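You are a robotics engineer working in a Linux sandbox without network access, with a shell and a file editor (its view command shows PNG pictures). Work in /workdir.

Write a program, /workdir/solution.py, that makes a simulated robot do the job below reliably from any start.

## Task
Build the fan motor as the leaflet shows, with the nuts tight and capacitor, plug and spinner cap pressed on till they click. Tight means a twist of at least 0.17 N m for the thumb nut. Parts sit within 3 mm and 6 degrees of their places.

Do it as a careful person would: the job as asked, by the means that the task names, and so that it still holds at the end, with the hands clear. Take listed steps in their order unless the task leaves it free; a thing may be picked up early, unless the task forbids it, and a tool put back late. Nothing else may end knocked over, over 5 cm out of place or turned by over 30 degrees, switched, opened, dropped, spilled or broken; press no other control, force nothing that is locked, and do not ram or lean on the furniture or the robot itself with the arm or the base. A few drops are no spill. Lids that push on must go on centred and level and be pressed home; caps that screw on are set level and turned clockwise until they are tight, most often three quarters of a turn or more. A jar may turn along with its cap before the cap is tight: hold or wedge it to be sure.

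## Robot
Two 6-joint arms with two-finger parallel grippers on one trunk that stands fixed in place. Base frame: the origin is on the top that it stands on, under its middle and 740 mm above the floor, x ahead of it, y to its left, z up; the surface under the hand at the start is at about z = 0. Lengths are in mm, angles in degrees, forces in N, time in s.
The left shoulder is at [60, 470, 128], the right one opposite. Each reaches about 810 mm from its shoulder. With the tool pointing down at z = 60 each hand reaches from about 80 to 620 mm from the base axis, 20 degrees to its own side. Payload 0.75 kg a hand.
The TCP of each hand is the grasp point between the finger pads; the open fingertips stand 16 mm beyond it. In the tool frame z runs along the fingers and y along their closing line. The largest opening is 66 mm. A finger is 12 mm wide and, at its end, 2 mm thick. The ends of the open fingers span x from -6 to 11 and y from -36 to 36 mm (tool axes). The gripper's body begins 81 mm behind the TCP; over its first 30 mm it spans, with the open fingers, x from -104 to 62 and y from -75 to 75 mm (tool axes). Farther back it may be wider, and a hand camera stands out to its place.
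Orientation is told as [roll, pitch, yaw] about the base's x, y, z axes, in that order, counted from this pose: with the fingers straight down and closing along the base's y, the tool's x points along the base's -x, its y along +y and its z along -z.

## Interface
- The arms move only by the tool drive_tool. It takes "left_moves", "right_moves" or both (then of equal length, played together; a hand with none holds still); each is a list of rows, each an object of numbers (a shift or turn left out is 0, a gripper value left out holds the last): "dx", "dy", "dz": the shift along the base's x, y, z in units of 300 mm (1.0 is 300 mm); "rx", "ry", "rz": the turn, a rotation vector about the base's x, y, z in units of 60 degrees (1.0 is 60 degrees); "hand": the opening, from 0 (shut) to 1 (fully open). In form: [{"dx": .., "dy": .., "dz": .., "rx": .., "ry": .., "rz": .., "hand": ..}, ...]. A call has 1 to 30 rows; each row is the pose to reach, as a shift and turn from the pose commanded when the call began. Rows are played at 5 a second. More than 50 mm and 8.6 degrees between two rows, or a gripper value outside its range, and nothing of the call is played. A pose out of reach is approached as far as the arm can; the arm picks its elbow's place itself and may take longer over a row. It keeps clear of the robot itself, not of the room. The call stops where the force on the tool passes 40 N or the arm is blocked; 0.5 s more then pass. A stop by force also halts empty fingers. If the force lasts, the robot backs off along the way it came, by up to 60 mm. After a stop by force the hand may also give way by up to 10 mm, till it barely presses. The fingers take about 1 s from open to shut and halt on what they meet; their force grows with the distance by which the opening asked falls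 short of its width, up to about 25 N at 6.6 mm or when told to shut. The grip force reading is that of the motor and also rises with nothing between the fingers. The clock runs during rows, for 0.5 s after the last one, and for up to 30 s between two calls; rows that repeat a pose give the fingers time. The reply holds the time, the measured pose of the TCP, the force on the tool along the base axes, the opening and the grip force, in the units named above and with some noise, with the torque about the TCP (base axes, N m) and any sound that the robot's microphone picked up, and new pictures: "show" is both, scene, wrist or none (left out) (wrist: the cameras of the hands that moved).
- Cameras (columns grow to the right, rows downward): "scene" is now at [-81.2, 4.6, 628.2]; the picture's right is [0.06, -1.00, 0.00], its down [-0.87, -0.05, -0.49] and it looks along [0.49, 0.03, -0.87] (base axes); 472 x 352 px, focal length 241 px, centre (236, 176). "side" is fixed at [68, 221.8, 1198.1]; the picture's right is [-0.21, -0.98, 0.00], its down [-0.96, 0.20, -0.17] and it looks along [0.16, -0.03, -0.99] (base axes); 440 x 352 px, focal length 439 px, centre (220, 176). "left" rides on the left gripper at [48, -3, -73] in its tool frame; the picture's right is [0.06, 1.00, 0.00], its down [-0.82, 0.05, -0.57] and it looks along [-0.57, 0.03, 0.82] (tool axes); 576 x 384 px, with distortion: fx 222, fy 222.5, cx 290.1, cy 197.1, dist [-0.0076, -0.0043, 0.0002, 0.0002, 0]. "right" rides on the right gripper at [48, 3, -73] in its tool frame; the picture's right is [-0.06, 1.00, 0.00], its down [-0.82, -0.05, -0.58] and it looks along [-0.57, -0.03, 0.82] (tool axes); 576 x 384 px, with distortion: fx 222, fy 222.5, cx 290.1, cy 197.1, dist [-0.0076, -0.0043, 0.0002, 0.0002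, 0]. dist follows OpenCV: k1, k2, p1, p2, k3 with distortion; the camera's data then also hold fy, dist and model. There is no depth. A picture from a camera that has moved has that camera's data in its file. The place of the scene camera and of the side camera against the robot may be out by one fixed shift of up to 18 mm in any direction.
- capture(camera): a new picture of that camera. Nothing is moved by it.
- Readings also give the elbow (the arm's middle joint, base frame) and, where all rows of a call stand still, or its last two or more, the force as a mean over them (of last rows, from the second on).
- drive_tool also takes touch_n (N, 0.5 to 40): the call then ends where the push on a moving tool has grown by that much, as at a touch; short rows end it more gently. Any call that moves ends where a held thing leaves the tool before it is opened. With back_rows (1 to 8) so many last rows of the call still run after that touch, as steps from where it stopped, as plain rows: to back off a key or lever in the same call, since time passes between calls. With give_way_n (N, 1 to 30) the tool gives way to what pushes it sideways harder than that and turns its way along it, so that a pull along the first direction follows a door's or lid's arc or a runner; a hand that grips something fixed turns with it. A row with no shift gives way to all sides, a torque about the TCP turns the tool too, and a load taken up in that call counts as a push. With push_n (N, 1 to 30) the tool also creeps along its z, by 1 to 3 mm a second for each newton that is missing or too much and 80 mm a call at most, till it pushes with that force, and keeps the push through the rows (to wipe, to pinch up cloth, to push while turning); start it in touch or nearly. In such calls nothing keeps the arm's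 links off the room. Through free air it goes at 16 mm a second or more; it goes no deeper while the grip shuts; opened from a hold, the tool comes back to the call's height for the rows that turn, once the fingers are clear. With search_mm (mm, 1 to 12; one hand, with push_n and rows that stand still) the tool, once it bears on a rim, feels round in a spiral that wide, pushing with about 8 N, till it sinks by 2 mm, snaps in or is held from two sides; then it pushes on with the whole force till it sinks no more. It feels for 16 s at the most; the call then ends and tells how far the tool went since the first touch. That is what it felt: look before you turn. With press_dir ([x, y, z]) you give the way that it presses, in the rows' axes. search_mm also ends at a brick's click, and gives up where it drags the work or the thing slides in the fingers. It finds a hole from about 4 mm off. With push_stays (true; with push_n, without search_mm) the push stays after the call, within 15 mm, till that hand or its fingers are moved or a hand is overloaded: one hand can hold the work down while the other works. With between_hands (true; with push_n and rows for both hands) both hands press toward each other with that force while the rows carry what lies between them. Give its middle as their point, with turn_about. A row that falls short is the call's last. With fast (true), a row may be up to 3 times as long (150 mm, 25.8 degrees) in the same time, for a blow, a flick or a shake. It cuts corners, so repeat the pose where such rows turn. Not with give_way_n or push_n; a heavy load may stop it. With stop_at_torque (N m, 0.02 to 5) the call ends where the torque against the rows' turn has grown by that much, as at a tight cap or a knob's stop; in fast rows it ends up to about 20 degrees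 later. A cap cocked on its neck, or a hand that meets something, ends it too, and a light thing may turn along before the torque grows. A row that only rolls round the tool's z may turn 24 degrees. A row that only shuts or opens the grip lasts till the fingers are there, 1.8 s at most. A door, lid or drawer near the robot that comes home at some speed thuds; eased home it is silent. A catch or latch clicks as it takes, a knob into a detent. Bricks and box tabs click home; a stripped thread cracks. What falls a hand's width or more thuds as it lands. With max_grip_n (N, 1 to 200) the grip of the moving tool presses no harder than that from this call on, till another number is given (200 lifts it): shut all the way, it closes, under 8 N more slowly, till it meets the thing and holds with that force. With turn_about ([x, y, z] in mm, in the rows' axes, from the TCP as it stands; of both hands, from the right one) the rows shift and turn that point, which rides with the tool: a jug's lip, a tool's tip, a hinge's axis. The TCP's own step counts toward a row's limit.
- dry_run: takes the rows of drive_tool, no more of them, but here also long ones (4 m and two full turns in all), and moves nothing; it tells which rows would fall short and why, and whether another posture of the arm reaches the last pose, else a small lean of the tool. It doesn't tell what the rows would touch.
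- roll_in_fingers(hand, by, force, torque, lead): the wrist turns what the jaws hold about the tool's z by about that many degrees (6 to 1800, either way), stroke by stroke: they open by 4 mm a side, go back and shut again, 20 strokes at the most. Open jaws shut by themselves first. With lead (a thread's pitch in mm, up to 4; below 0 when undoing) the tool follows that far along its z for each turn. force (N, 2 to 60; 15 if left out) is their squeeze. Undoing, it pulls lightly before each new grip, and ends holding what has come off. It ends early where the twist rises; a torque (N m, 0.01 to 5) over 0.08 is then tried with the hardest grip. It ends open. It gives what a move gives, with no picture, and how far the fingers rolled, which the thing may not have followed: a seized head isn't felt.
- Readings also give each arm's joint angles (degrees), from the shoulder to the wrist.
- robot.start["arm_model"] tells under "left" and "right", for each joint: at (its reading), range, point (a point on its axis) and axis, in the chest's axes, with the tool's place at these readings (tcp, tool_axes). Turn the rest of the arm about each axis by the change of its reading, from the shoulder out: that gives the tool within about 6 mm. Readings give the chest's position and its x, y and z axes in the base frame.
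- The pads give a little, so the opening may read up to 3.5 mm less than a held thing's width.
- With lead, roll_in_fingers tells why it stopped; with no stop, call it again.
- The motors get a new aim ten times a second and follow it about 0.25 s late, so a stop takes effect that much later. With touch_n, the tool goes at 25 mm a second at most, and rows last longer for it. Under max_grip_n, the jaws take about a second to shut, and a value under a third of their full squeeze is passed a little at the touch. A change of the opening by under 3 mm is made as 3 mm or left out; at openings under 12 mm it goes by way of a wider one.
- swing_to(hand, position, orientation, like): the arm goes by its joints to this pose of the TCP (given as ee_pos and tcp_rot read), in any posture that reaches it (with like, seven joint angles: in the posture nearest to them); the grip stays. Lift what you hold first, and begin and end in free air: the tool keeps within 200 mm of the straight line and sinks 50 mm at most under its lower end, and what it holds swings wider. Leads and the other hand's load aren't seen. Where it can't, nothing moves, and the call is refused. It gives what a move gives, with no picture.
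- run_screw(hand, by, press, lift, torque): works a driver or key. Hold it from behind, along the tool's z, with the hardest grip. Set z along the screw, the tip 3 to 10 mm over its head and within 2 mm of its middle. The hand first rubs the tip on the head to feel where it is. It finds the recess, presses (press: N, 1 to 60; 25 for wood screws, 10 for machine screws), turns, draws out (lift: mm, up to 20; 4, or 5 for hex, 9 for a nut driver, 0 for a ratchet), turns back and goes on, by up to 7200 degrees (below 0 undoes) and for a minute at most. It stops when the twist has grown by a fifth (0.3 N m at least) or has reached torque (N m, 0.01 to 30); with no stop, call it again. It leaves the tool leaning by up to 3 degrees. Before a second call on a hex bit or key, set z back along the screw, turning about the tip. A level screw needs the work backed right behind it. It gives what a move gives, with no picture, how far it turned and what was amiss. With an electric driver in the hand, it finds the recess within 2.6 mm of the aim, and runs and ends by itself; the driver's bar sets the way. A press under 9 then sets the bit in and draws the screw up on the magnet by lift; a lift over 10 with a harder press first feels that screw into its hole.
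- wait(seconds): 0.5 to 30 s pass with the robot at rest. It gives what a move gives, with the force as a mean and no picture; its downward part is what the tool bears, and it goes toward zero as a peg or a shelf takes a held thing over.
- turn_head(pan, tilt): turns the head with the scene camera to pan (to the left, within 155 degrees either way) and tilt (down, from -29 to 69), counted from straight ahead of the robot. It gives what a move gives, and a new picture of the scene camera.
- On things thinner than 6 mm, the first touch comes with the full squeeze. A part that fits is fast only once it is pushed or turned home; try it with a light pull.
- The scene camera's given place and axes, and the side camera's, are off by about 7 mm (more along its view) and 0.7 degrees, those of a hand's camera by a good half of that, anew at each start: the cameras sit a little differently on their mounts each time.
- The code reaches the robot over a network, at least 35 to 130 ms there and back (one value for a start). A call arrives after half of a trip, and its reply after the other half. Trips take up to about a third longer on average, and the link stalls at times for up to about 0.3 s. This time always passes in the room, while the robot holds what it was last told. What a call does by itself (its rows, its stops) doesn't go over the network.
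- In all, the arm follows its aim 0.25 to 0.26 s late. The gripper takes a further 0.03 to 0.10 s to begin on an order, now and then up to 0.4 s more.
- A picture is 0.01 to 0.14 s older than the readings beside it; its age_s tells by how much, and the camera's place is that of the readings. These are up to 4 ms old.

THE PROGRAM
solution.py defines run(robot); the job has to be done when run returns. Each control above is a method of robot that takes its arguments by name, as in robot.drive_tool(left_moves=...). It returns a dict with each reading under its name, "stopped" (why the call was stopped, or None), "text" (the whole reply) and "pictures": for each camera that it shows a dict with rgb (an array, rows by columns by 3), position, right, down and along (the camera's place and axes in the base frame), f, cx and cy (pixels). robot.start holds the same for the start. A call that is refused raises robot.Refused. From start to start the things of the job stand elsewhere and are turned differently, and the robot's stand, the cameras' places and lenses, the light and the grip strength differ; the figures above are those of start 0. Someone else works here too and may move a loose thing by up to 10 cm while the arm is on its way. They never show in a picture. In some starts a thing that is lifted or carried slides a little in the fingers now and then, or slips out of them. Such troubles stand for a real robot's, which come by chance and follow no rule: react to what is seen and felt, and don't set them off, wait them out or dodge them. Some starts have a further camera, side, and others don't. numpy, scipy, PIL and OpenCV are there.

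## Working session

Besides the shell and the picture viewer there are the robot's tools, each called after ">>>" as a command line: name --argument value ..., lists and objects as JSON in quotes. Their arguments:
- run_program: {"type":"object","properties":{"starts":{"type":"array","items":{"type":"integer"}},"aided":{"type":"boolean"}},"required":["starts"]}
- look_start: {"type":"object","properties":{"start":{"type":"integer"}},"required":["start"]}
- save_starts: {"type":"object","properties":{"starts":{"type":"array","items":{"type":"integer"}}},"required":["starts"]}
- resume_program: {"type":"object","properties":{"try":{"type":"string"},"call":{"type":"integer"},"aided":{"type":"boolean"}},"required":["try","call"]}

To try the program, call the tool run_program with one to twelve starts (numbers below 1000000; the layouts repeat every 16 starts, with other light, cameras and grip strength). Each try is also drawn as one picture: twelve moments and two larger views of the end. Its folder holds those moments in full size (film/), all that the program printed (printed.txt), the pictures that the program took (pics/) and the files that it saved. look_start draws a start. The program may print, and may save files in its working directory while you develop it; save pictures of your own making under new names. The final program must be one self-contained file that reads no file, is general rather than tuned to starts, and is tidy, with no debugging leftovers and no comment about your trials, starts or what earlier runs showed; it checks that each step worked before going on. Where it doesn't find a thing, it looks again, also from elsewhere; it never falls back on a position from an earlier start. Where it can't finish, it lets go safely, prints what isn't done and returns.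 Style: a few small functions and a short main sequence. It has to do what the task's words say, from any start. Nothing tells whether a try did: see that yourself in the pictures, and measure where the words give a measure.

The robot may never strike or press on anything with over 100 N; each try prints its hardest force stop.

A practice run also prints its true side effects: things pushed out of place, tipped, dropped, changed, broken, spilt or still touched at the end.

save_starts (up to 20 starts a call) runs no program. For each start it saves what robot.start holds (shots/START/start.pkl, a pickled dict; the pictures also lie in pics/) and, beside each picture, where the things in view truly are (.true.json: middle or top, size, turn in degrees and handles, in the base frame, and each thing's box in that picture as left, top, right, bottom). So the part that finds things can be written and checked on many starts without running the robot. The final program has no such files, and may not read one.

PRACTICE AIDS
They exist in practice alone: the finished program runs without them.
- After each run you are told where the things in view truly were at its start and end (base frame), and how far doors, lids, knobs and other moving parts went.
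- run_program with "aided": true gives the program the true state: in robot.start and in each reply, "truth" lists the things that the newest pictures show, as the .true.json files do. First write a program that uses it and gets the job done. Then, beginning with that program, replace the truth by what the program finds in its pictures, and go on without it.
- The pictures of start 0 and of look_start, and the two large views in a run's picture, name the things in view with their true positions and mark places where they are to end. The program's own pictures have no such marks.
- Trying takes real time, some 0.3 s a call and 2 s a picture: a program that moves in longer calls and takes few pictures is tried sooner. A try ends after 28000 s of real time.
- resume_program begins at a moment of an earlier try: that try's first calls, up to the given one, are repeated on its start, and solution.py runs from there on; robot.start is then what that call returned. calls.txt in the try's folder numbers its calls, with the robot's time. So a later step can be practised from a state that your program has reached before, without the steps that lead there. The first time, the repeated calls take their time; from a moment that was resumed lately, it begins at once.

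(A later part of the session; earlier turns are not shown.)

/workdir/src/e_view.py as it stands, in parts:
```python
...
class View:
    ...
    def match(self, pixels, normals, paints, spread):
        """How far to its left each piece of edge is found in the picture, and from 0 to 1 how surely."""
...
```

```bash
cd /workdir; for n in 21 24; do echo == $n; tail -22 runs/014_start$n/dev.txt | cut -c1-420 | grep -v trim; done; ls runs/014_start21 | head -50 | tr '\n' ' '
```

```text
== 21
[347 783s]   over rim 10.8 [ 1.12  0.08 12.89 -0.52 -0.93 -0.04] push 0.4
[351 788s] TRIAL nut -- off 3.0 1.6 F (4.1 1.6|-5.7 f1) -> (3.3 2.3|-8.2 f0)  2s
[353 792s]    hold thumb nut gap 20.3 len 228 [0.16 0.17 0.14 0.17 0.09] [-0.97  0.05  0.21 -0.12 -2.33 -0.01] TRUE [-1.3 -0.4  8.3] tilt 5
[353 792s]    base share 0.51 len 1511 [-0.28  0.02  0.33  0.09 -0.1   0.16]
[358 796s]   over rim 10.8 [ 0.43 -0.24 13.14 -0.2  -0.39 -0.07] push -0.7
[362 801s] TRIAL nut -- off -0.4 -2.0 F (0.1 -1.2|-4.5 f-0) -> (-0.4 -0.2|-11.6 f0)  2s
[364 805s]    hold thumb nut gap 20.3 len 228 [0.15 0.15 0.15 0.17 0.12] [ 0.11  0.08  0.01 -0.18  0.24 -0.04] TRUE [-0.9  0.1  8.1] tilt 2
[364 805s]    base share 0.51 len 1588 [-0.13  0.05  0.35  0.05 -0.17  0.06]
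[368 809s]   over rim 10.8 [ 0.04  0.66 13.73 -0.26 -0.61  0.33] push 0.0
[372 814s]   lowered [-0.08  0.02 -3.32 -0.1  -0.38 -0.03] push 0.6
[373 865s]   rolled [ 0.31 -0.53 19.95] roll -78 gap 32.8 None None ['time_s: 864.7', 'fingers rolled: 900.0', 'strokes: 6']
[374 924s]   rolled [ 0.48  0.82 17.11] roll -74 gap 32.8 None None ['time_s: 923.9', 'fingers rolled: 900.0', 'strokes: 6']
[375 981s]    STOP the twist at the wrist rose to the torque asked for
[375 981s]   rolled [0.44 0.43 7.24] roll -2 gap 52.6 the twist at the wrist rose to the torque asked for None ['time_s: 981.0', 'fingers rolled: 489.0', 'strokes: 5', 'stopped: the twist at the wrist rose to the torque asked for']
[377 984s]    base share 0.43 len 2262 [-0.12 -0.31  0.77 -0.29 -0.05  0.04]
[377 984s]  RESULT thumb nut True tight q 0.92 [ 0.4  -0.2   0.04  0.2  -0.35  0.01] free q 0.89 [ 0.64 -0.11 -0.08  0.83 -1.22  0.22] TRUE [-1.   0.4 -0.5] tilt 0
== 24
[560 1435s]    hold thumb nut gap 20.5 len 216 [0.1  0.12 0.16 0.09 0.11] [ 7.59 -0.75 -3.8   0.72  7.89  0.34] TRUE [ -6.5  -6.2 -18.2] tilt 0
[560 1435s]    base share 0.30 len 1325 [ 0.55  0.18 -0.15 -0.08 -0.14  0.11]
[561 1438s]    hold thumb nut gap 20.5 len 236 [0.14 0.15 0.18 0.14 0.16] [ 6.45  0.19 -2.77 -0.15  5.52  0.14] TRUE [ -5.1  -4.5 -14.5] tilt 0
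[561 1438s]    base share 0.27 len 1093 [ 1.42  0.13 -0.08 -0.02 -0.21  0.25]
[565 1442s]   over rim 10.8 [ 0.27 -0.55 13.41 -0.75 -0.16  0.01] push 0.2
[569 1447s] TRIAL nut -- off -2.3 1.6 F (-2.3 2.0|-6.6 f0) -> (-2.3 3.0|-14.4 f-0)  2s
[571 1451s]    hold thumb nut gap 20.5 len 248 [0.16 0.12 0.23 0.16 0.15] [ 5.93 -0.92 -2.78  0.91  3.66  0.15] TRUE [ -5.3  -5.  -15.2] tilt 0
[571 1451s]    base share 0.29 len 820 [ 1.75  0.48  0.71 -0.05 -0.19  0.22]
[572 1453s]    hold thumb nut gap 20.5 len 265 [0.12 0.16 0.2  0.12 0.13] [ 6.11 -0.74 -4.33  0.9   5.05  0.33] TRUE [ -6.4  -6.3 -15.9] tilt 0
[572 1453s]    base share 0.25 len 552 [ 1.58  0.61  0.88 -0.08 -0.02  0.12]
[577 1459s]   over rim 10.8 [-0.31  0.22 12.6  -0.52 -1.09 -0.16] push -0.8
[581 1463s]   lowered [-1.94  1.93 -8.26 -0.16  0.1  -0.51] push 1.3
[582 1488s]    STOP the grip shut on nothing
[582 1488s]   rolled [13.31 21.36 65.28] roll 54 gap 0.0 the grip shut on nothing thud ['time_s: 1488.2', 'heard: thud', 'stops so far: 2, the hardest at 47 N', 'fingers rolled: 0.0', 'strokes: 0', 'stopped: the grip shut on nothing']
[584 1492s]    base share 0.29 len 1248 [ 0.79 -0.95  0.21 -0.16  0.11  0.32]
[584 1492s]  RESULT thumb nut True tight q 0.65 [-2.27 -2.27  0.23  0.07 -0.32 -0.01] free q 0.72 [-1.28 -1.15  3.67 -1.75  0.13 -0.36] TRUE [-1.5 -0.1  5.5] tilt 0
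calls.txt cp_126_s1.z cp_377_s10.z cp_60_survey.z d_001_refit.jpg d_002_hold.jpg d_003_hold.jpg d_004_base.jpg d_005_hold.jpg d_006_base.jpg d_007_hold.jpg d_008_base.jpg d_009_hold.jpg d_010_base.jpg d_011_hold.jpg d_012_base.jpg d_013_base.jpg d_014_built.jpg d_015_refit.jpg d_016_hold.jpg d_017_hold.jpg d_018_base.jpg d_019_hold.jpg d_020_base.jpg d_021_hold.jpg d_022_base.jpg d_023_hold.jpg d_024_base.jpg d_025_hold.jpg d_026_base.jpg d_027_refit.jpg d_028_hold.jpg d_029_hold.jpg d_030_base.jpg d_031_hold.jpg d_032_base.jpg d_033_hold.jpg d_034_base.jpg d_035_hold.jpg d_036_base.jpg d_037_hold.jpg d_038_base.jpg d_039_hold.jpg d_040_base.jpg d_041_hold.jpg d_042_base.jpg d_043_hold.jpg d_044_base.jpg d_045_hold.jpg d_046_base.jpg 
```

```bash
cd /workdir; for n in 17 22 30; do echo == $n; grep 'STEP\|TRIAL\|MISHAP\|UNFIN\|CRASH\|RESULT' runs/014_start$n/dev.txt | grep -v 'TRIAL bearing' | cut -c1-150 | tail -n 26; done
```

```text
== 17
[73 306s] STEP 0 bearing cpu 46
[262 793s] MISHAP the bearing would not go in
[380 1080s] MISHAP the bearing would not go in
[446 1211s]  RESULT bearing True tight q 0.76 [ 0.17 -0.27 -0.58  0.51  1.08  0.11] free q 0.90 [ 1.38 -0.34 -2.63  0.55 -0.96  0.59] TRUE [-5.5 -3.4 
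[446 1211s] STEP 6 rotor cpu 81
[489 1304s] TRIAL rotor S2 off 0.6 -1.9 T (0.9 -0.5|0.3 f-3) (2.2 -0.2|-8.1 f2) -> (4.0 -3.1|-5.8 f-3)  10s
[509 1339s] TRIAL rotor P3 off 1.6 2.3 T (1.0 3.8|0.3 f-3) (-0.4 3.7|0.1 f3) (-1.3 3.9|-0.5 f1) -> (-0.5 3.1|-0.8 f-1)  15s
[527 1373s] TRIAL rotor P7 off 3.0 -1.6 T (2.9 -0.9|-0.1 f-2) (2.3 0.2|-0.9 f5) (2.2 -1.4|-1.8 f6) -> (2.9 -2.0|-2.9 f-6)  15s
[543 1394s] TRIAL rotor -- off -1.4 1.5 F (-1.8 2.7|-7.8 f-5) -> (-1.0 2.8|-10.4 f-2)  2s
[561 1427s] TRIAL rotor R3 off 2.7 0.5 F (3.4 2.9|-1.8 f3) (2.9 0.3|-1.9 f1) (7.9 -0.7|-3.8 f-3) -> (10.3 -0.7|-7.5 f-0)  15s
[576 1446s] TRIAL rotor -- off 0.7 -3.3 F (0.7 -2.6|-4.6 f-3) -> (1.1 -2.6|-10.4 f-1)  2s
[590 1464s] TRIAL rotor -- off 0.7 -1.9 F (-0.2 -0.7|-8.0 f-5) -> (-0.1 -1.4|-10.1 f-1)  2s
[609 1504s] TRIAL rotor S2 off 1.7 2.2 T (1.3 3.6|-1.8 f1) (2.4 2.0|-2.5 f7) -> (3.3 0.5|-3.1 f-1)  20s
[630 1541s] MISHAP the rotor would not go in
[662 1592s]  RESULT rotor True tight q 0.35 [ 2.84 -2.32  0.   -1.99 -0.56  0.07] free q 0.43 [ 6.15  1.87  0.15 13.31 -2.78 -0.63] TRUE [ -5.7  -2.2 
== 22
[309 959s] STEP 6 rotor cpu 82
[364 1085s] TRIAL rotor -- off 1.9 0.6 F (0.5 2.4|-5.7 f-4) -> (-1.9 1.6|-12.5 f-3)  2s
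[382 1109s] TRIAL rotor -- off 2.3 1.7 F (2.2 2.7|-5.8 f-4) -> (0.1 4.4|-12.4 f-3)  2s
[400 1134s] TRIAL rotor -- off 0.2 -3.4 F (-1.1 -3.0|-4.4 f-2) -> (-2.5 -1.9|-12.1 f-2)  2s
[418 1157s] TRIAL rotor -- off -2.0 0.3 F (-2.7 -1.2|-3.7 f-4) -> (-2.3 -1.9|-11.0 f-3)  2s
[437 1183s]  RESULT rotor True tight q 0.54 [-0.65  2.16 -0.08 -0.04 -0.31 -0.03] free q 0.54 [ 0.16 -0.77  3.36 -2.21 -0.93 -0.07] TRUE [-2.9  4.7 -0
[437 1183s] STEP 16 drive collar cpu 95
[456 1222s] TRIAL collar -- off 0.9 1.8 F (1.6 1.0|-5.5 f0) -> (1.7 -0.4|-10.7 f1)  2s
[467 1246s] TRIAL collar P7 off 1.6 -2.3 F (2.0 -3.6|-0.6 f6) (7.4 -7.2|-1.8 f15) (0.7 -2.2|-3.9 f14) -> (2.5 -4.1|-4.0 f20)  16s
[479 1267s] TRIAL collar R3 off -2.2 -2.6 F (-2.1 -2.5|-1.8 f6) (-2.7 -2.9|-5.5 f1) -> (-1.3 -3.9|-8.6 f3)  9s
[490 1283s] TRIAL collar -- off -1.3 1.5 F (-1.4 1.5|-6.5 f-0) -> (-1.3 1.9|-11.6 f2)  2s
[502 1311s] TRIAL collar S2 off 0.0 -2.8 T (0.8 -3.9|-0.5 f2) (-0.2 -2.6|-48.2 f-1) -> (0.6 -4.9|-8.2 f-3)  13s
[513 1324s] TRIAL collar -- off 1.0 -3.2 F (0.3 -4.3|-6.8 f1) -> (0.9 -5.6|-9.9 f1)  2s
[524 1339s] TRIAL collar -- off 1.6 -1.2 F (1.3 -2.3|-7.6 f-1) -> (1.4 -3.4|-11.2 f1)  2s
[536 1365s] TRIAL collar P3 off 0.4 2.8 F (0.9 1.3|-0.8 f4) (1.4 0.1|-0.5 f3) (2.7 0.5|-0.9 f11) -> (5.4 -3.2|-1.4 f4)  16s
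[550 1391s]  RESULT drive collar True tight q 0.67 [-7.41  2.76 -0.26 -1.31 -1.9  -0.03] free q 0.74 [-9.06  2.23 -1.28 -0.74 -0.26  0.1 ] TRUE [-0.9 
[550 1391s] STEP 17 impeller cpu 102
[568 1428s] TRIAL impeller -- off 1.6 -1.2 F (3.3 -0.1|-6.6 f-1) -> (4.1 -0.9|-11.0 f1)  2s
[580 1450s] TRIAL impeller P7 off 1.0 -2.6 T (-0.3 -0.7|2.0 f-3) (6.4 -7.1|-6.0 f10) -> (5.6 -6.8|-12.1 f12)  9s
[590 1466s] TRIAL impeller -- off 3.1 1.4 F (2.4 1.8|-5.8 f-1) -> (1.9 1.6|-12.6 f2)  2s
[602 1483s] TRIAL impeller -- off 2.0 0.1 F (3.8 0.2|-5.3 f-2) -> (5.1 -0.0|-11.8 f0)  2s
[611 1494s] TRIAL impeller -- off -1.8 2.1 F (-0.9 1.5|-4.1 f1) -> (-0.2 2.0|-11.5 f1)  2s
[621 1508s] TRIAL impeller -- off 1.6 -3.0 F (2.6 -3.5|-5.1 f0) -> (3.2 -4.2|-13.0 f2)  2s
[634 1537s] MISHAP the impeller would not go in
[659 1594s] MISHAP the impeller would not go in
[689 1656s]  RESULT impeller True tight q 0.05 [-10.23  11.08  -0.79  -6.15  -4.8   -0.36] free q 0.06 [-10.15  11.3   -0.57  -5.61  -4.9   -0.44] TRU
== 30
[351 816s] TRIAL rotor R3 off 2.0 -1.9 F (2.7 -1.5|-0.6 f1) (3.2 -1.2|-1.8 f-4) (0.9 -0.7|-6.0 f-4) -> (1.1 1.4|-9.4 f0)  15s
[365 841s]  RESULT rotor True tight q 0.35 [-1.42 -0.19 -0.08  0.55 -1.04  0.01] free q 0.51 [-21.98   3.98   9.65   7.78  14.68   0.51] TRUE [-23.   
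[365 841s] STEP 7 spacer cpu 59
[388 884s]  RESULT spacer True tight q -0.22 [-1.99 -1.37 -0.    0.6  -1.3  -0.01] free q -0.07 [-2.   -1.41  1.3  -0.29 -3.08  0.48] TRUE [  1.1 -26.
[388 884s] STEP 8 bearing cpu 61
[512 1084s]  RESULT bearing True tight q 0.08 [ 1.1   0.25 -0.03  1.1   0.17  0.02] free q 0.30 [-8.13 -4.26 -8.05 13.94  3.92 -0.52] TRUE [ -1.7 -27.
[512 1084s] STEP 17 impeller cpu 72
[534 1127s] TRIAL impeller -- off -0.5 -1.9 F (-2.1 0.1|-3.9 f-1) -> (-2.2 0.9|-11.8 f2)  2s
[547 1145s] TRIAL impeller -- off -1.9 2.1 F (-0.7 0.8|-5.9 f-2) -> (-0.8 1.2|-11.0 f-3)  2s
[560 1163s] TRIAL impeller -- off -1.1 3.2 F (-1.4 4.4|-4.3 f0) -> (-3.1 5.4|-15.0 f0)  2s
[573 1181s] TRIAL impeller -- off 2.0 -0.3 T (1.3 -0.2|-5.3 f-2) -> (3.8 -0.0|-19.5 f1)  2s
[582 1193s] TRIAL impeller -- off -2.6 1.1 F (-2.6 1.1|-3.3 f-2) -> (-3.8 0.4|-12.6 f1)  2s
[596 1234s] TRIAL impeller S2 off 2.8 1.9 T (4.1 0.5|1.0 f-3) (5.7 1.4|-81.8 f-1) -> (6.5 1.8|-83.3 f-1)  25s
[607 1252s] TRIAL impeller -- off 0.3 -2.0 F (2.5 -3.0|-5.8 f2) -> (3.5 -2.7|-6.7 f-4)  2s
[619 1270s] TRIAL impeller -- off 0.0 2.8 T (1.1 1.1|-3.5 f-3) -> (3.1 1.7|-15.3 f2)  2s
[634 1295s]  RESULT impeller True tight q -0.08 [29.02  1.81 -3.45 -0.45 15.29 -0.69] free q 0.17 [ 22.81 -13.3  -12.31 -10.92   7.9   -5.9 ] TRUE [-4
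[634 1295s] STEP 18 spinner cap cpu 81
[666 1384s] TRIAL cap P3 off 1.0 1.7 T (1.3 0.9|6.6 f-3) (8.9 1.3|-87.5 f2) -> (8.9 1.3|-87.5 f2)  7s
[672 1402s] TRIAL cap P7 off -1.7 2.3 T (-2.0 -0.2|11.4 f-2) (8.8 1.7|-88.9 f6) -> (8.8 1.7|-88.9 f6)  7s
[679 1422s] TRIAL cap R3 off -1.7 -2.9 T (-1.8 -3.3|6.8 f-4) (5.1 -0.6|-16.4 f-2) -> (5.1 -0.6|-16.4 f-2)  7s
[690 1435s] TRIAL cap -- off -1.6 1.2 F (-1.2 0.9|-3.4 f0) -> (-0.6 1.0|-4.3 f-2)  2s
[699 1447s] TRIAL cap -- off -2.3 -1.6 T (0.5 -1.8|-6.6 f-1) -> (0.5 -1.8|-6.6 f-1)  0s
[710 1461s] TRIAL cap -- off 2.6 2.2 F (5.1 -0.3|-2.5 f2) -> (4.9 -1.5|-8.7 f3)  2s
[718 1482s] TRIAL cap S2 off 0.1 2.0 T (-1.8 1.7|6.5 f-2) (-0.2 2.7|-83.7 f-0) -> (-0.2 2.7|-83.7 f-0)  12s
[727 1497s] TRIAL cap -- off -2.1 -1.9 F (-0.3 -2.0|-8.0 f-1) -> (-0.3 -2.0|-8.0 f-1)  0s
[742 1528s]  RESULT spinner cap False tight q 0.03 [32.81  0.91 -4.14 -0.12 14.08 -0.12] free q 0.28 [38.77 -4.45 -9.89  9.53  2.47 -1.21] TRUE [-41.5
```

```bash
cd /workdir; cat src/h_plan.py
```

```text
# ---------------------------------------------------------------- grips, and room for the hand

TIP = 16
APPROACH = 36
SPARE_OPENING = 10
YAWS = np.array([turn(Z, yaw) for yaw in range(0, 360, 30)])
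MAST = Solid(tube(0, 34, 0, 700, 'black'), 50), np.eye(4)

Grips = collections.namedtuple('Grips', 'holds widths leans halfway costs')


def pinch(height, width, depths, heading=0, radius=0, cost=0.0, leans=(0, 143), middle=3.25):
    """Grips on a point of a thing, closing along its y turned by a heading. The fingertips go by each of the depths
    beyond the point, and the hand leans from the thing's axis by so many degrees at least and at most."""
    point = turn(Z, heading) @ shift(0, radius, height)
    return [(point @ turn(Y, lean) @ half @ FINGERS_DOWN @ shift(-middle, 0, depth - TIP), width, abs(lean),
             35 < abs(lean) < 55, cost + 0.4 * n) for lean in np.arange(-180, 180, 7.5) if leans[0] <= abs(lean) <= leans[1]
            for half in QUARTERS[::2] for n, depth in enumerate(depths)]


def endwise(length, depth):
    """Grips on both ends of a thing that lies on its side."""
    return [(turn(Z, angle) @ shift(z=length / 2) @ turn(X, 90) @ half @ FINGERS_DOWN @ shift(-3.25, 0, depth - TIP), length, 90, False, 2.0)
            for angle in range(0, 360, 15) for half in QUARTERS[::2]]


def grips(*pinches):
    return Grips(*map(np.array, zip(*itertools.chain(*pinches))))


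POLE_GRIPS = grips(pinch(44.5, 13.2, (3,), 90), pinch(44.5, 27.6, (3, -1), cost=0.5), endwise(51, 3))
GRIPS = {
    BEARING: grips(pinch(6.5, 30, (1.6,), leans=(0, 30)), pinch(5, 30, (2.5, 1), leans=(35, 90)), endwise(9, 3)),
    YOKE: grips(pinch(17, 27.2, (8,), -45, 53.6, leans=(0, 30))),
    RED_POLE: POLE_GRIPS,
    YELLOW_POLE: POLE_GRIPS,
    ROTOR: grips(pinch(128, 8, (8,), leans=(0, 30)), pinch(34, 41.6, (6,), cost=1, leans=(45, 90))),
    SPACER: grips(pinch(7, 18, (3, 1)), endwise(14, 4)),
    SHIELD: grips(pinch(32, 39.8, (6,), leans=(0, 15))),
    NUT: grips(pinch(9.5, 23, (3.5, 1), middle=1), endwise(14.6, 4)),
    PLUG: grips(pinch(20, 24, (4, 1, -1.5), 90), pinch(20, 11.6, (4,), cost=0.3), endwise(35.5, 2.2)),
    CAPACITOR: grips(pinch(21, 38, (5, 2, 0), 90), pinch(21, 15.6, (5,), cost=0.3), endwise(30, 4)),
    COLLAR: grips(pinch(5.5, 22, (2.8, 1)), endwise(10, 4)),
    IMPELLER: grips(pinch(22, 40.6, (3.5,), -105, leans=(0, 15))),
    CAP: grips(pinch(8, 26, (4, 1)), endwise(23, 5)),
}


def hand_shape():
    """Points on the hand, each with the way it goes as the hand opens, in groups. Each group comes with the margins
    in mm, to the side and below, that it must keep, all but must, and had better keep."""
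    def spaced(corners, step=8):
        lines = [np.linspace(a, b, int(np.linalg.norm(a - b, axis=-1).max() / step) + 2) for a, b in zip(corners, corners[1:])]
        return np.concatenate([line[:-1] for line in lines] + [corners[-1:]])

    def shell(*spans):
        points = np.array(list(itertools.product(*(np.linspace(a, b, (b - a) // 13 + 2) for a, b in spans))))
        return points[np.isin(points[:, 0], spans[0]) | np.isin(points[:, 1], spans[1]) | (points[:, 2] == spans[2][1])]

    loops = [loop for corners in finger_corners(0.01) for loop in spaced(corners.reshape(-1, 4, 3))]
    fingers = np.concatenate([spaced(np.r_[loop, loop[:1]], 8 if loop[0, 2] < -10 else 4)[:-1] for loop in loops])
    ways, low = np.sign(fingers) * Y / 2, fingers[:, 2] > -10
    body = np.concatenate([shell((-38, 30), (-75, 75), (-110, -81)), shell((-105, -38), (-27, 27), (-145, -88)),
                           shell((30, 62), (-14, 14), (-110, -66)), *[ring(50, z, 10) for z in (-160, -200, -240)]])
    return [(((0, -1.2), (1.5, 0.7), (3, 0.7), (6, 0.7)), fingers[low], ways[low]),
            (((1.5, 1), (3, 1.5), (6, 2), (12, 3)), fingers[~low], ways[~low]),
            (((6, 2), (9, 4.5), (12, 8), (24, 13)), body, 0 * body)]


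HAND = hand_shape()


def costs(arm, tools, openings, relief):
    """How awkward each of these tool poses is; infinite where it is out of reach or the hand has no room."""
    shape = tools.shape[:-2]
    tools, openings = tools.reshape(-1, 4, 4), np.broadcast_to(openings, shape).ravel()
    total = np.where((tools[:, 2, 2] < -0.5) & (np.abs(tools[:, 2, 1]) < 0.5), 1 + tools[:, 2, 2] + 2 * np.abs(tools[:, 2, 1]), np.inf)
    fine = np.flatnonzero(np.isfinite(total))
    if len(fine):
        joints, spare = arm.solve(tools[fine])
        spare = np.minimum(spare, arm.solve(tools[fine] @ shift(z=-APPROACH))[1])
        total[fine] += np.where(spare < 2, np.inf, (14 - spare).clip(0) / 10)
        total[fine] += np.abs(joints - arm.joints).max(axis=1) / 400 + np.abs(joints[:, 3]) / 200
    for shunned in arm.shunned:
        total += 3 * (np.linalg.norm((tools - shunned)[:, :3] * [80, 80, 80, 1], axis=(1, 2)) < 45)
    for margins, points, ways in HAND:
        fine = np.flatnonzero(np.isfinite(total))
        for chunk in np.array_split(fine, len(fine) // 400 + 1):
            spots = apply(np.float32(tools[chunk]), np.float32(points + ways * openings[chunk, None, None]))
            cells = relief.cells(spots)
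            for (aside, below), cost in zip(margins, (np.inf, 4, 0.6, 0.25)):
                total[chunk[np.any(relief.grown(aside)[cells] + below > spots[..., 2], axis=-1)]] += cost
    return total.reshape(shape)


def roomy(arm, tool, openings, relief):
    """The widest of these openings that isn't awkward at a tool pose."""
    openings = np.minimum(openings, 66)
    return openings[np.argmin(costs(arm, np.array([tool] * len(openings)), openings, relief) - openings / 60)]


def route(arm, goal, relief, floor):
    """Joint angles along a short way to a tool pose that keeps the hand and its load clear of things, and that
    crosses the table no lower than the floor."""
    points = np.concatenate([points + ways * arm.gap for _, points, ways in HAND]
                            + ([apply(arm.load.at, arm.load.kind.hull)] if arm.load else []))
    ends, best = (arm.tool, goal), (np.inf, None)
    for detour, height, pull in sorted((height + 2 * pull, height, pull) for height in range(0, 360, 30) for pull in (0, 30, 90)):
        vias = [shift(*pull * unit((arm.shoulder - end[:3, 3]) * [1, 1, 0]) + max(height - end[2, 3], 0) * Z) @ end for end in ends]
        joints, spare = arm.solve(np.array(vias))
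        if detour / 100 > best[0] or (spare.min() < 0 < detour) or (0 < height <= min(end[2, 3] for end in ends)):
            continue
        up = arm.line(vias[0], arm.joints)
        count = int(max(np.abs(joints[1] - up[-1]).max() / 5, np.linalg.norm(vias[0] - vias[1]) / 15)) + 2
        path = up + list(np.linspace(up[-1], joints[1], count)) + arm.line(goal, joints[1])
        spots = apply(np.array([arm.chain(angles)[0] for angles in path]), points)
        cost = detour / 100 + sum(weight * np.any(relief.under(spots, margin) + margin > spots[..., 2], axis=1).sum()
                                  for margin, weight in ((0, 30), (6, 3), (13.5, 0.5)))
        if np.linalg.norm((ends[0] - goal)[:2, 3]) > 40:
            cost += max(floor - spots[len(up):len(up) + count, :, 2].min(), 0) / 25
        best = min(best, (cost, path), key=lambda pair: pair[0])
    return best[1]


def resting(kind):
    """The poses in which a kind of thing can be set down with its middle over the origin; the upright ones first."""
    alike = kind.alike[::ROUND // 2] if kind.round else kind.alike
    turned = [rest @ same for rest in kind.rests for same in alike]
    poses = [shift(*-apply(at, kind.middle)[:2], -apply(at, kind.hull)[:, 2].min()) @ at for at in turned]
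    return np.array(poses), np.arange(len(poses)) < len(alike)


def free_spots(arms, relief, radius, near):
    """Poses on flat tops with room for a thing of this radius that these arms reach, and what each costs."""
    flat = (relief.heights < 12.5) & (cv2.dilate(relief.heights, None) == cv2.erode(relief.heights, None))
    grid = np.mgrid[110:440:6, -150:440:6, :1].reshape(3, -1).T * 1.0
    room = cv2.distanceTransform(np.uint8(flat), cv2.DIST_L2, 5)[relief.cells(grid)] * relief.CELL - radius
    cost = np.where(room > 3, (45 - room).clip(0) / 20, np.inf) + np.linalg.norm(grid - near, axis=1) / 300
    cost += sum(relief.under(grid, margin) > 95 for margin in (60, 110))
    for arm in arms:
        reach = np.linalg.norm((grid - arm.shoulder)[:, :2], axis=1)
        cost += ((reach - 520).clip(0) / 50) ** 2 + (260 - reach).clip(0) / 30
    chosen = []
    while len(chosen) < 10 and np.isfinite(cost.min()):
        spot = grid[cost.argmin()]
        chosen.append((shift(*spot[:2], relief.under(spot)), cost.min()))
        cost[np.linalg.norm(grid - spot, axis=1) < 35] = np.inf
    if not chosen:
        raise Unfinished('there is no free spot to put a part down')
    return map(np.array, zip(*chosen))
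```

```bash
cd /workdir; cat > tools/hs.py <<'EOF'
import re, sys, glob, collections, numpy as np
def arr(s): return np.array([float(x) for x in s.split()])
rows = collections.defaultdict(list)
for f in sorted(sum((glob.glob(f'runs/{p}_start*/dev.txt') for p in sys.argv[1:]), [])):
    last = None
    for line in open(f):
        m = re.match(r'\[(\d+) \d+s\]\s+hold (.*?) gap (\S+) len (\S+) \[(.*?)\] \[(.*?)\] TRUE \[(.*?)\] tilt (\S+)', line)
        if m: last = m; continue
        b = re.match(r'\[(\d+) \d+s\]\s+base share (\S+) len (\S+) \[(.*?)\]', line)
        if b and last and last[1] == b[1]:
            rows[last[2]].append((f.split('/')[1], arr(last[5]).max(), arr(last[7]), arr(b[4]), float(b[2]), float(last[8])))
            last = None
for k, r in rows.items():
    print(k)
    for run in sorted({x[0] for x in r}):
        s = [x for x in r if x[0] == run]
        sh = np.array([x[1] for x in s]); e = np.array([x[2] + x[3][:3] for x in s])
        good = sh > 0.75 * sh.max()
        print('  ', run, 'n', len(s), 'share max %.2f med %.2f min %.2f' % (sh.max(), np.median(sh), sh.min()), 'good', good.sum(), 'err', np.median(e[good], 0).round(1), 'sd', e[good].std(0).round(1), 'base sh %.2f' % np.median([x[4] for x in s]), 'bad z', np.round(e[~good, 2][:5]))
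EOF
python3 tools/hs.py 014; cat src/e_view.py | sed -n 1,140p
```

```text
stator yoke
   014_start16 n 10 share max 0.44 med 0.42 min 0.40 good 10 err [-1.9  1.5 -0.4] sd [0.3 0.3 0.3] base sh 0.41 bad z []
   014_start21 n 5 share max 0.54 med 0.51 min 0.25 good 4 err [-1.8  0.5 -0.5] sd [0.4 0.3 0.3] base sh 0.42 bad z [-4.]
   014_start24 n 1 share max 0.44 med 0.44 min 0.44 good 1 err [-1.1 -0.8 -0.7] sd [0. 0. 0.] base sh 0.51 bad z []
   014_start25 n 5 share max 0.44 med 0.42 min 0.39 good 5 err [-0.7  2.6 -0.4] sd [0.2 0.2 0.3] base sh 0.41 bad z []
   014_start26 n 1 share max 0.52 med 0.52 min 0.52 good 1 err [-2.8  4.6 -0.4] sd [0. 0. 0.] base sh 0.44 bad z []
red pole
   014_start16 n 15 share max 0.50 med 0.48 min 0.46 good 15 err [-2.2  1.3  0.7] sd [0.3 0.3 0.3] base sh 0.44 bad z []
   014_start25 n 20 share max 0.49 med 0.46 min 0.42 good 20 err [-1.1  2.3  0.6] sd [0.3 0.3 0.4] base sh 0.46 bad z []
   014_start26 n 8 share max 0.43 med 0.41 min 0.40 good 8 err [-2.6  4.4  1.3] sd [0.3 0.3 0.3] base sh 0.46 bad z []
yellow pole
   014_start16 n 14 share max 0.52 med 0.50 min 0.46 good 14 err [-2.5  1.5  1.6] sd [0.3 0.3 0.3] base sh 0.45 bad z []
   014_start25 n 15 share max 0.35 med 0.34 min 0.32 good 15 err [-0.6  2.9  0.1] sd [0.3 0.3 0.4] base sh 0.36 bad z []
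bearing
   014_start17 n 33 share max 0.66 med 0.61 min 0.57 good 33 err [-4.4 -3.4  1.5] sd [0.8 0.3 0.4] base sh 0.38 bad z []
   014_start20 n 13 share max 0.42 med 0.40 min 0.20 good 11 err [ 5.2 -2.5  1.7] sd [0.3 0.4 0.6] base sh 0.39 bad z [2. 5.]
   014_start22 n 21 share max 0.50 med 0.43 min 0.35 good 19 err [-0.2  1.1  1.4] sd [0.6 0.4 0.6] base sh 0.35 bad z [2. 3.]
   014_start26 n 35 share max 0.62 med 0.56 min 0.25 good 33 err [-2.8  3.7  1.2] sd [0.3 0.9 0.4] base sh 0.41 bad z [5. 3.]
   014_start30 n 20 share max 0.60 med 0.57 min 0.51 good 20 err [-1.5  2.3  0.6] sd [0.4 0.4 0.3] base sh 0.55 bad z []
rotor
   014_start17 n 13 share max 0.46 med 0.43 min 0.31 good 12 err [-6.5 -1.4  1.5] sd [0.4 1.  3.2] base sh 0.50 bad z [3.]
   014_start22 n 6 share max 0.42 med 0.40 min 0.39 good 6 err [-2.2  3.7  8.1] sd [0.3 0.5 0.1] base sh 0.46 bad z []
   014_start30 n 9 share max 0.50 med 0.43 min 0.37 good 8 err [-1.9  2.2  2.2] sd [0.9 0.4 0.8] base sh 0.53 bad z [3.]
capacitor
   014_start20 n 17 share max 0.40 med 0.36 min 0.24 good 15 err [-78.  106.8 -46.5] sd [1.1 1.8 4. ] base sh 0.26 bad z [-42. -39.]
   014_start29 n 14 share max 0.41 med 0.37 min 0.31 good 14 err [ 23.3 -55.  -17.4] sd [0.8 1.8 5.4] base sh 0.33 bad z []
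end shield
   014_start21 n 5 share max 0.40 med 0.39 min 0.38 good 5 err [-1.9  0.2 -0.5] sd [0.3 0.3 0.5] base sh 0.46 bad z []
   014_start24 n 4 share max 0.52 med 0.52 min 0.50 good 4 err [-1.4 -1.  -0.2] sd [0.3 0.4 0.3] base sh 0.44 bad z []
thumb nut
   014_start21 n 17 share max 0.55 med 0.16 min 0.14 good 1 err [-1.1 -1.3  0.6] sd [0. 0. 0.] base sh 0.50 bad z [8. 8. 9. 8. 8.]
   014_start24 n 41 share max 0.65 med 0.37 min 0.14 good 9 err [-2.   0.   1.1] sd [0.4 0.6 0.7] base sh 0.33 bad z [10.  9.  6.  7.  7.]
drive collar
   014_start22 n 14 share max 0.56 med 0.54 min 0.19 good 11 err [-2.7  2.2  0.1] sd [1.2 0.3 0.4] base sh 0.53 bad z [0. 2. 1.]
impeller
   014_start22 n 17 share max 0.53 med 0.09 min 0.08 good 6 err [-9.3  6.1 -3.5] sd [9.2 5.9 1.5] base sh 0.36 bad z [ 9. 10. 11. 11. 11.]
   014_start30 n 22 share max 0.50 med 0.46 min 0.42 good 22 err [-18.7  -8.2   0. ] sd [0.6 0.3 2.1] base sh 0.53 bad z []
plug
   014_start29 n 23 share max 0.41 med 0.27 min 0.18 good 8 err [ 84.  115.5 -43.6] sd [0.6 1.4 1.5] base sh 0.38 bad z [-36. -42. -43. -44. -44.]
spacer
   014_start30 n 1 share max 0.50 med 0.50 min 0.50 good 1 err [-1.6  2.6  0.4] sd [0. 0. 0.] base sh 0.50 bad z []
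spinner cap
   014_start30 n 10 share max 0.53 med 0.50 min 0.46 good 10 err [ -45.6   28.7 -104.3] sd [1.6 1.3 5.7] base sh 0.32 bad z []


# ---------------------------------------------------------------- pictures

PAINT_MEANS, PAINT_SPREADS = np.split(np.array(list(COLOURS.values()), np.float32), 2, axis=1)
TO_COLOUR = np.array([[1 / 3, -0.56, 0.83], [1 / 3, -0.27, -1.39], [1 / 3, 0.83, 0.56]], np.float32)


def likeness(colours, paints):
    """From 0 to 1, how well colours agree with paints."""
    off = (colours - PAINT_MEANS[paints]) / PAINT_SPREADS[paints]
    return (1 + np.einsum('...i,...i', off, off) / 9) ** -4


def paint_density(colours):
    """How likely each paint is to show these colours, with the paints along the first axis."""
    paints = np.arange(len(PAINT)).reshape((-1,) + (1,) * (colours.ndim - 1))
    return likeness(colours, paints) / PAINT_SPREADS.prod(axis=1)[paints]


def lens(focal, x, y, fy=None):
    return np.array([(focal, 0, x), (0, fy or focal, y), (0, 0, 1.0)])


class View:
    """A hand camera's picture, with the camera's pose and the part of the picture that the hand leaves free."""

    def __init__(self, arm, picture):
        self.arm, self.read, self.gap = arm, arm.joints - arm.offsets, arm.gap
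        self.lens = lens(picture['f'], picture['cx'], picture['cy'], picture.get('fy'))
        rgb = np.ascontiguousarray(picture['rgb'])
        self.image = cv2.GaussianBlur(cv2.undistort(rgb, self.lens, np.float64(picture.get('dist', [0] * 5))), (0, 0), 0.5)
        self.place()
        self.table = self.table_colour(arm.white)

    def place(self):
        self.tool = self.arm.chain(self.read + self.arm.offsets)[0]
        self.at = self.tool @ self.arm.mount
        self.free = np.ones(self.image.shape[:2], np.uint8)
        for finger in finger_corners(self.gap):
            pixels = np.rint(self.project(apply(self.tool, finger))).astype(np.int32)
            cv2.fillConvexPoly(self.free, cv2.convexHull(pixels), 0)
        self.free = cv2.erode(self.free, np.ones((7, 7), np.uint8), borderValue=0)

    @property
    def hand(self):
        """The fingers and what they hold, as pairs of solid and pose."""
        fingers = [(FINGER, self.tool @ np.diag([1, side, 1, 1]) @ shift(y=self.gap / 2)) for side in (1, -1)]
        return fingers + [(self.arm.load.kind, self.tool @ self.arm.load.at)] if self.arm.load else fingers

    def without(self, things):
        """The free part of the picture, less what shows things higher than the board."""
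        mask = self.free.copy()
        for solid, at in things:
            triangles = solid.facing(at, self.at[:3, 3])
            triangles = triangles[(triangles[..., 2].max(axis=1) > 12.5) | (solid not in (BASE, BOARD))]
            for corners in np.rint(self.project(triangles).clip(-3000, 3000)).astype(np.int32):
                cv2.fillConvexPoly(mask, corners, 0)
        return cv2.erode(mask, None)

    def table_colour(self, white):
        """The commonest colour at the table's level is the table's; a hue known before narrows the choice."""
        below = self.at[:3, 3] * [1, 1, 0] + np.mgrid[-200:200:5, -200:200:5, :1].reshape(3, -1).T
        below = below[self.shows(below) & (below[:, 0] > 50) & (below[:, 0] < 500)]
        colours = np.log(self.sample(self.project(np.r_[below, [self.at[:3, 3]]])[None])[0] + np.float32(10)) @ TO_COLOUR
        near = np.abs(colours[:, 1] + 0.375) < 0.275 if white is None else np.linalg.norm(colours[:, 1:] - white[1:], axis=1) < 0.08
        return np.float32(np.median(colours[near] if near.sum() > 50 else colours if white is None else [white], axis=0))

    def colours(self, rgb):
        return np.log(rgb + np.float32(10)) @ TO_COLOUR - self.table

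    def project(self, points):
        pixels = apply(inverse(self.at), points) @ self.lens.T
        return pixels[..., :2] / np.maximum(pixels[..., 2:], 1e-3)

    def sample(self, pixels, image=None):
        """The picture, or a map of the same size, at pixels given as rows by columns by 2."""
        pixels = pixels.clip(-9, 9999).astype(np.float32)
        return cv2.remap(self.image if image is None else image, pixels, None, cv2.INTER_LINEAR)

    def shows(self, points):
        return self.sample(self.project(points)[None], self.free)[0] > 0 if len(points) else np.zeros(0, bool)

    def outline(self, solid, at, others=(), masked=True):
        index, paints = solid.outline(at, self.at, others)
        points = apply(at, solid.points[index])
        seen = self.shows(points) if masked else np.all(np.abs(self.project(points) / self.lens[:2, 2] - 1) < 0.93, axis=1)
        return index[seen], paints[seen]

    def contrast(self, solid, at):
        """Above 0 where the picture is lighter at a solid's light paints than at its dark ones."""
        eye = self.at[:3, 3]
        areas = np.sum(solid.areas * unit(apply(inverse(at), eye) - solid.triangles[:, 0]), axis=1).clip(0)
        points, which = solid.scatter(areas / (np.bincount(solid.paints, areas)[solid.paints] + 20), 400)
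        points = apply(at, points)
        seen = self.shows(points) & ~hidden(points, solid.facing(at, eye), self.at)
        expected = PAINT_MEANS[solid.paints[which], 0]
        lightness = self.colours(self.sample(self.project(points)[None])[0])[:, 0]
        return np.sum((expected - np.sum(expected * seen) / max(seen.sum(), 1)) * lightness * seen) / (seen.sum() + 3)

    def lines(self, points, tangents):
        """Where pieces of edge lie in the picture, the direction to their left, and their length."""
        pixels = self.project(points)
        along = self.project(points + tangents) - pixels
        return pixels, unit(along)[:, ::-1] * [1, -1], np.linalg.norm(along, axis=1)

    def match(self, pixels, normals, paints, spread):
        """How far to its left each piece of edge is found in the picture, and from 0 to 1 how surely."""
        taps = np.arange(-np.ceil(2.5 * spread) - 2, np.ceil(2.5 * spread) + 2.1, 0.5, dtype=np.float32)
        across = pixels[:, None] + taps[:, None] * normals[:, None]
        beside = 0.8 * normals[:, None, ::-1] * [1, -1]
        profile = (self.sample(across + beside).astype(np.float32) + self.sample(across - beside)) / 2
        slope = profile[:, 5:-1] - profile[:, 1:-5]
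        slope = np.sqrt(np.einsum('...i,...i', slope, slope) / 12)
        before, here, after = slope[:, :-2], slope[:, 1:-1], slope[:, 2:]
        row, tap = np.nonzero((here > before) & (here >= after))
        before, here, after = before[row, tap], here[row, tap], after[row, tap]
        offset = taps[tap + 4] + 0.25 * (before - after) / (before - 2 * here + after)
        weight = here ** 2 / (here ** 2 + 16) * np.exp(-0.5 * (offset / spread) ** 2)
        for paint, side in ((paints[row, 0], tap + 7), (paints[row, 1], tap + 1)):
            weight *= np.where(paint < 0, 1, 0.4 + 0.6 * np.sqrt(likeness(self.colours(profile[row, side]), paint)))
        best, order = np.zeros((2, len(pixels))), weight.argsort()
        best[:, row[order]] = offset[order], weight[order]
        return best

    def equations(self, solid, at, outline, spread):
        """The normal equations for the step that nudges a solid onto its edges, and the length of edge that was
        found and that was sought."""
        index, paints = outline
        if not len(index):
            return np.zeros((6, 6)), np.zeros(6), np.zeros(2)
        points = apply(at, solid.points[index])
        pixels, normals, length = self.lines(points, solid.tangents[index] @ at[:3, :3].T)
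        offset, weight = self.match(pixels, normals, paints, spread)
        local = apply(inverse(self.at), points)
        pull = normals * self.lens[0, 0] / local[:, 2:]
        pull = np.c_[pull, -np.sum(pull * local[:, :2], axis=1) / local[:, 2]] @ self.at[:3, :3].T
        slopes = np.c_[pull, np.cross(points - at[:3, 3], pull)]
        weighted = slopes.T * weight * length.clip(0, 3) / (3 * spread ** 2)
        return weighted @ slopes, weighted @ offset, np.array([weight @ length, length.sum()])
```

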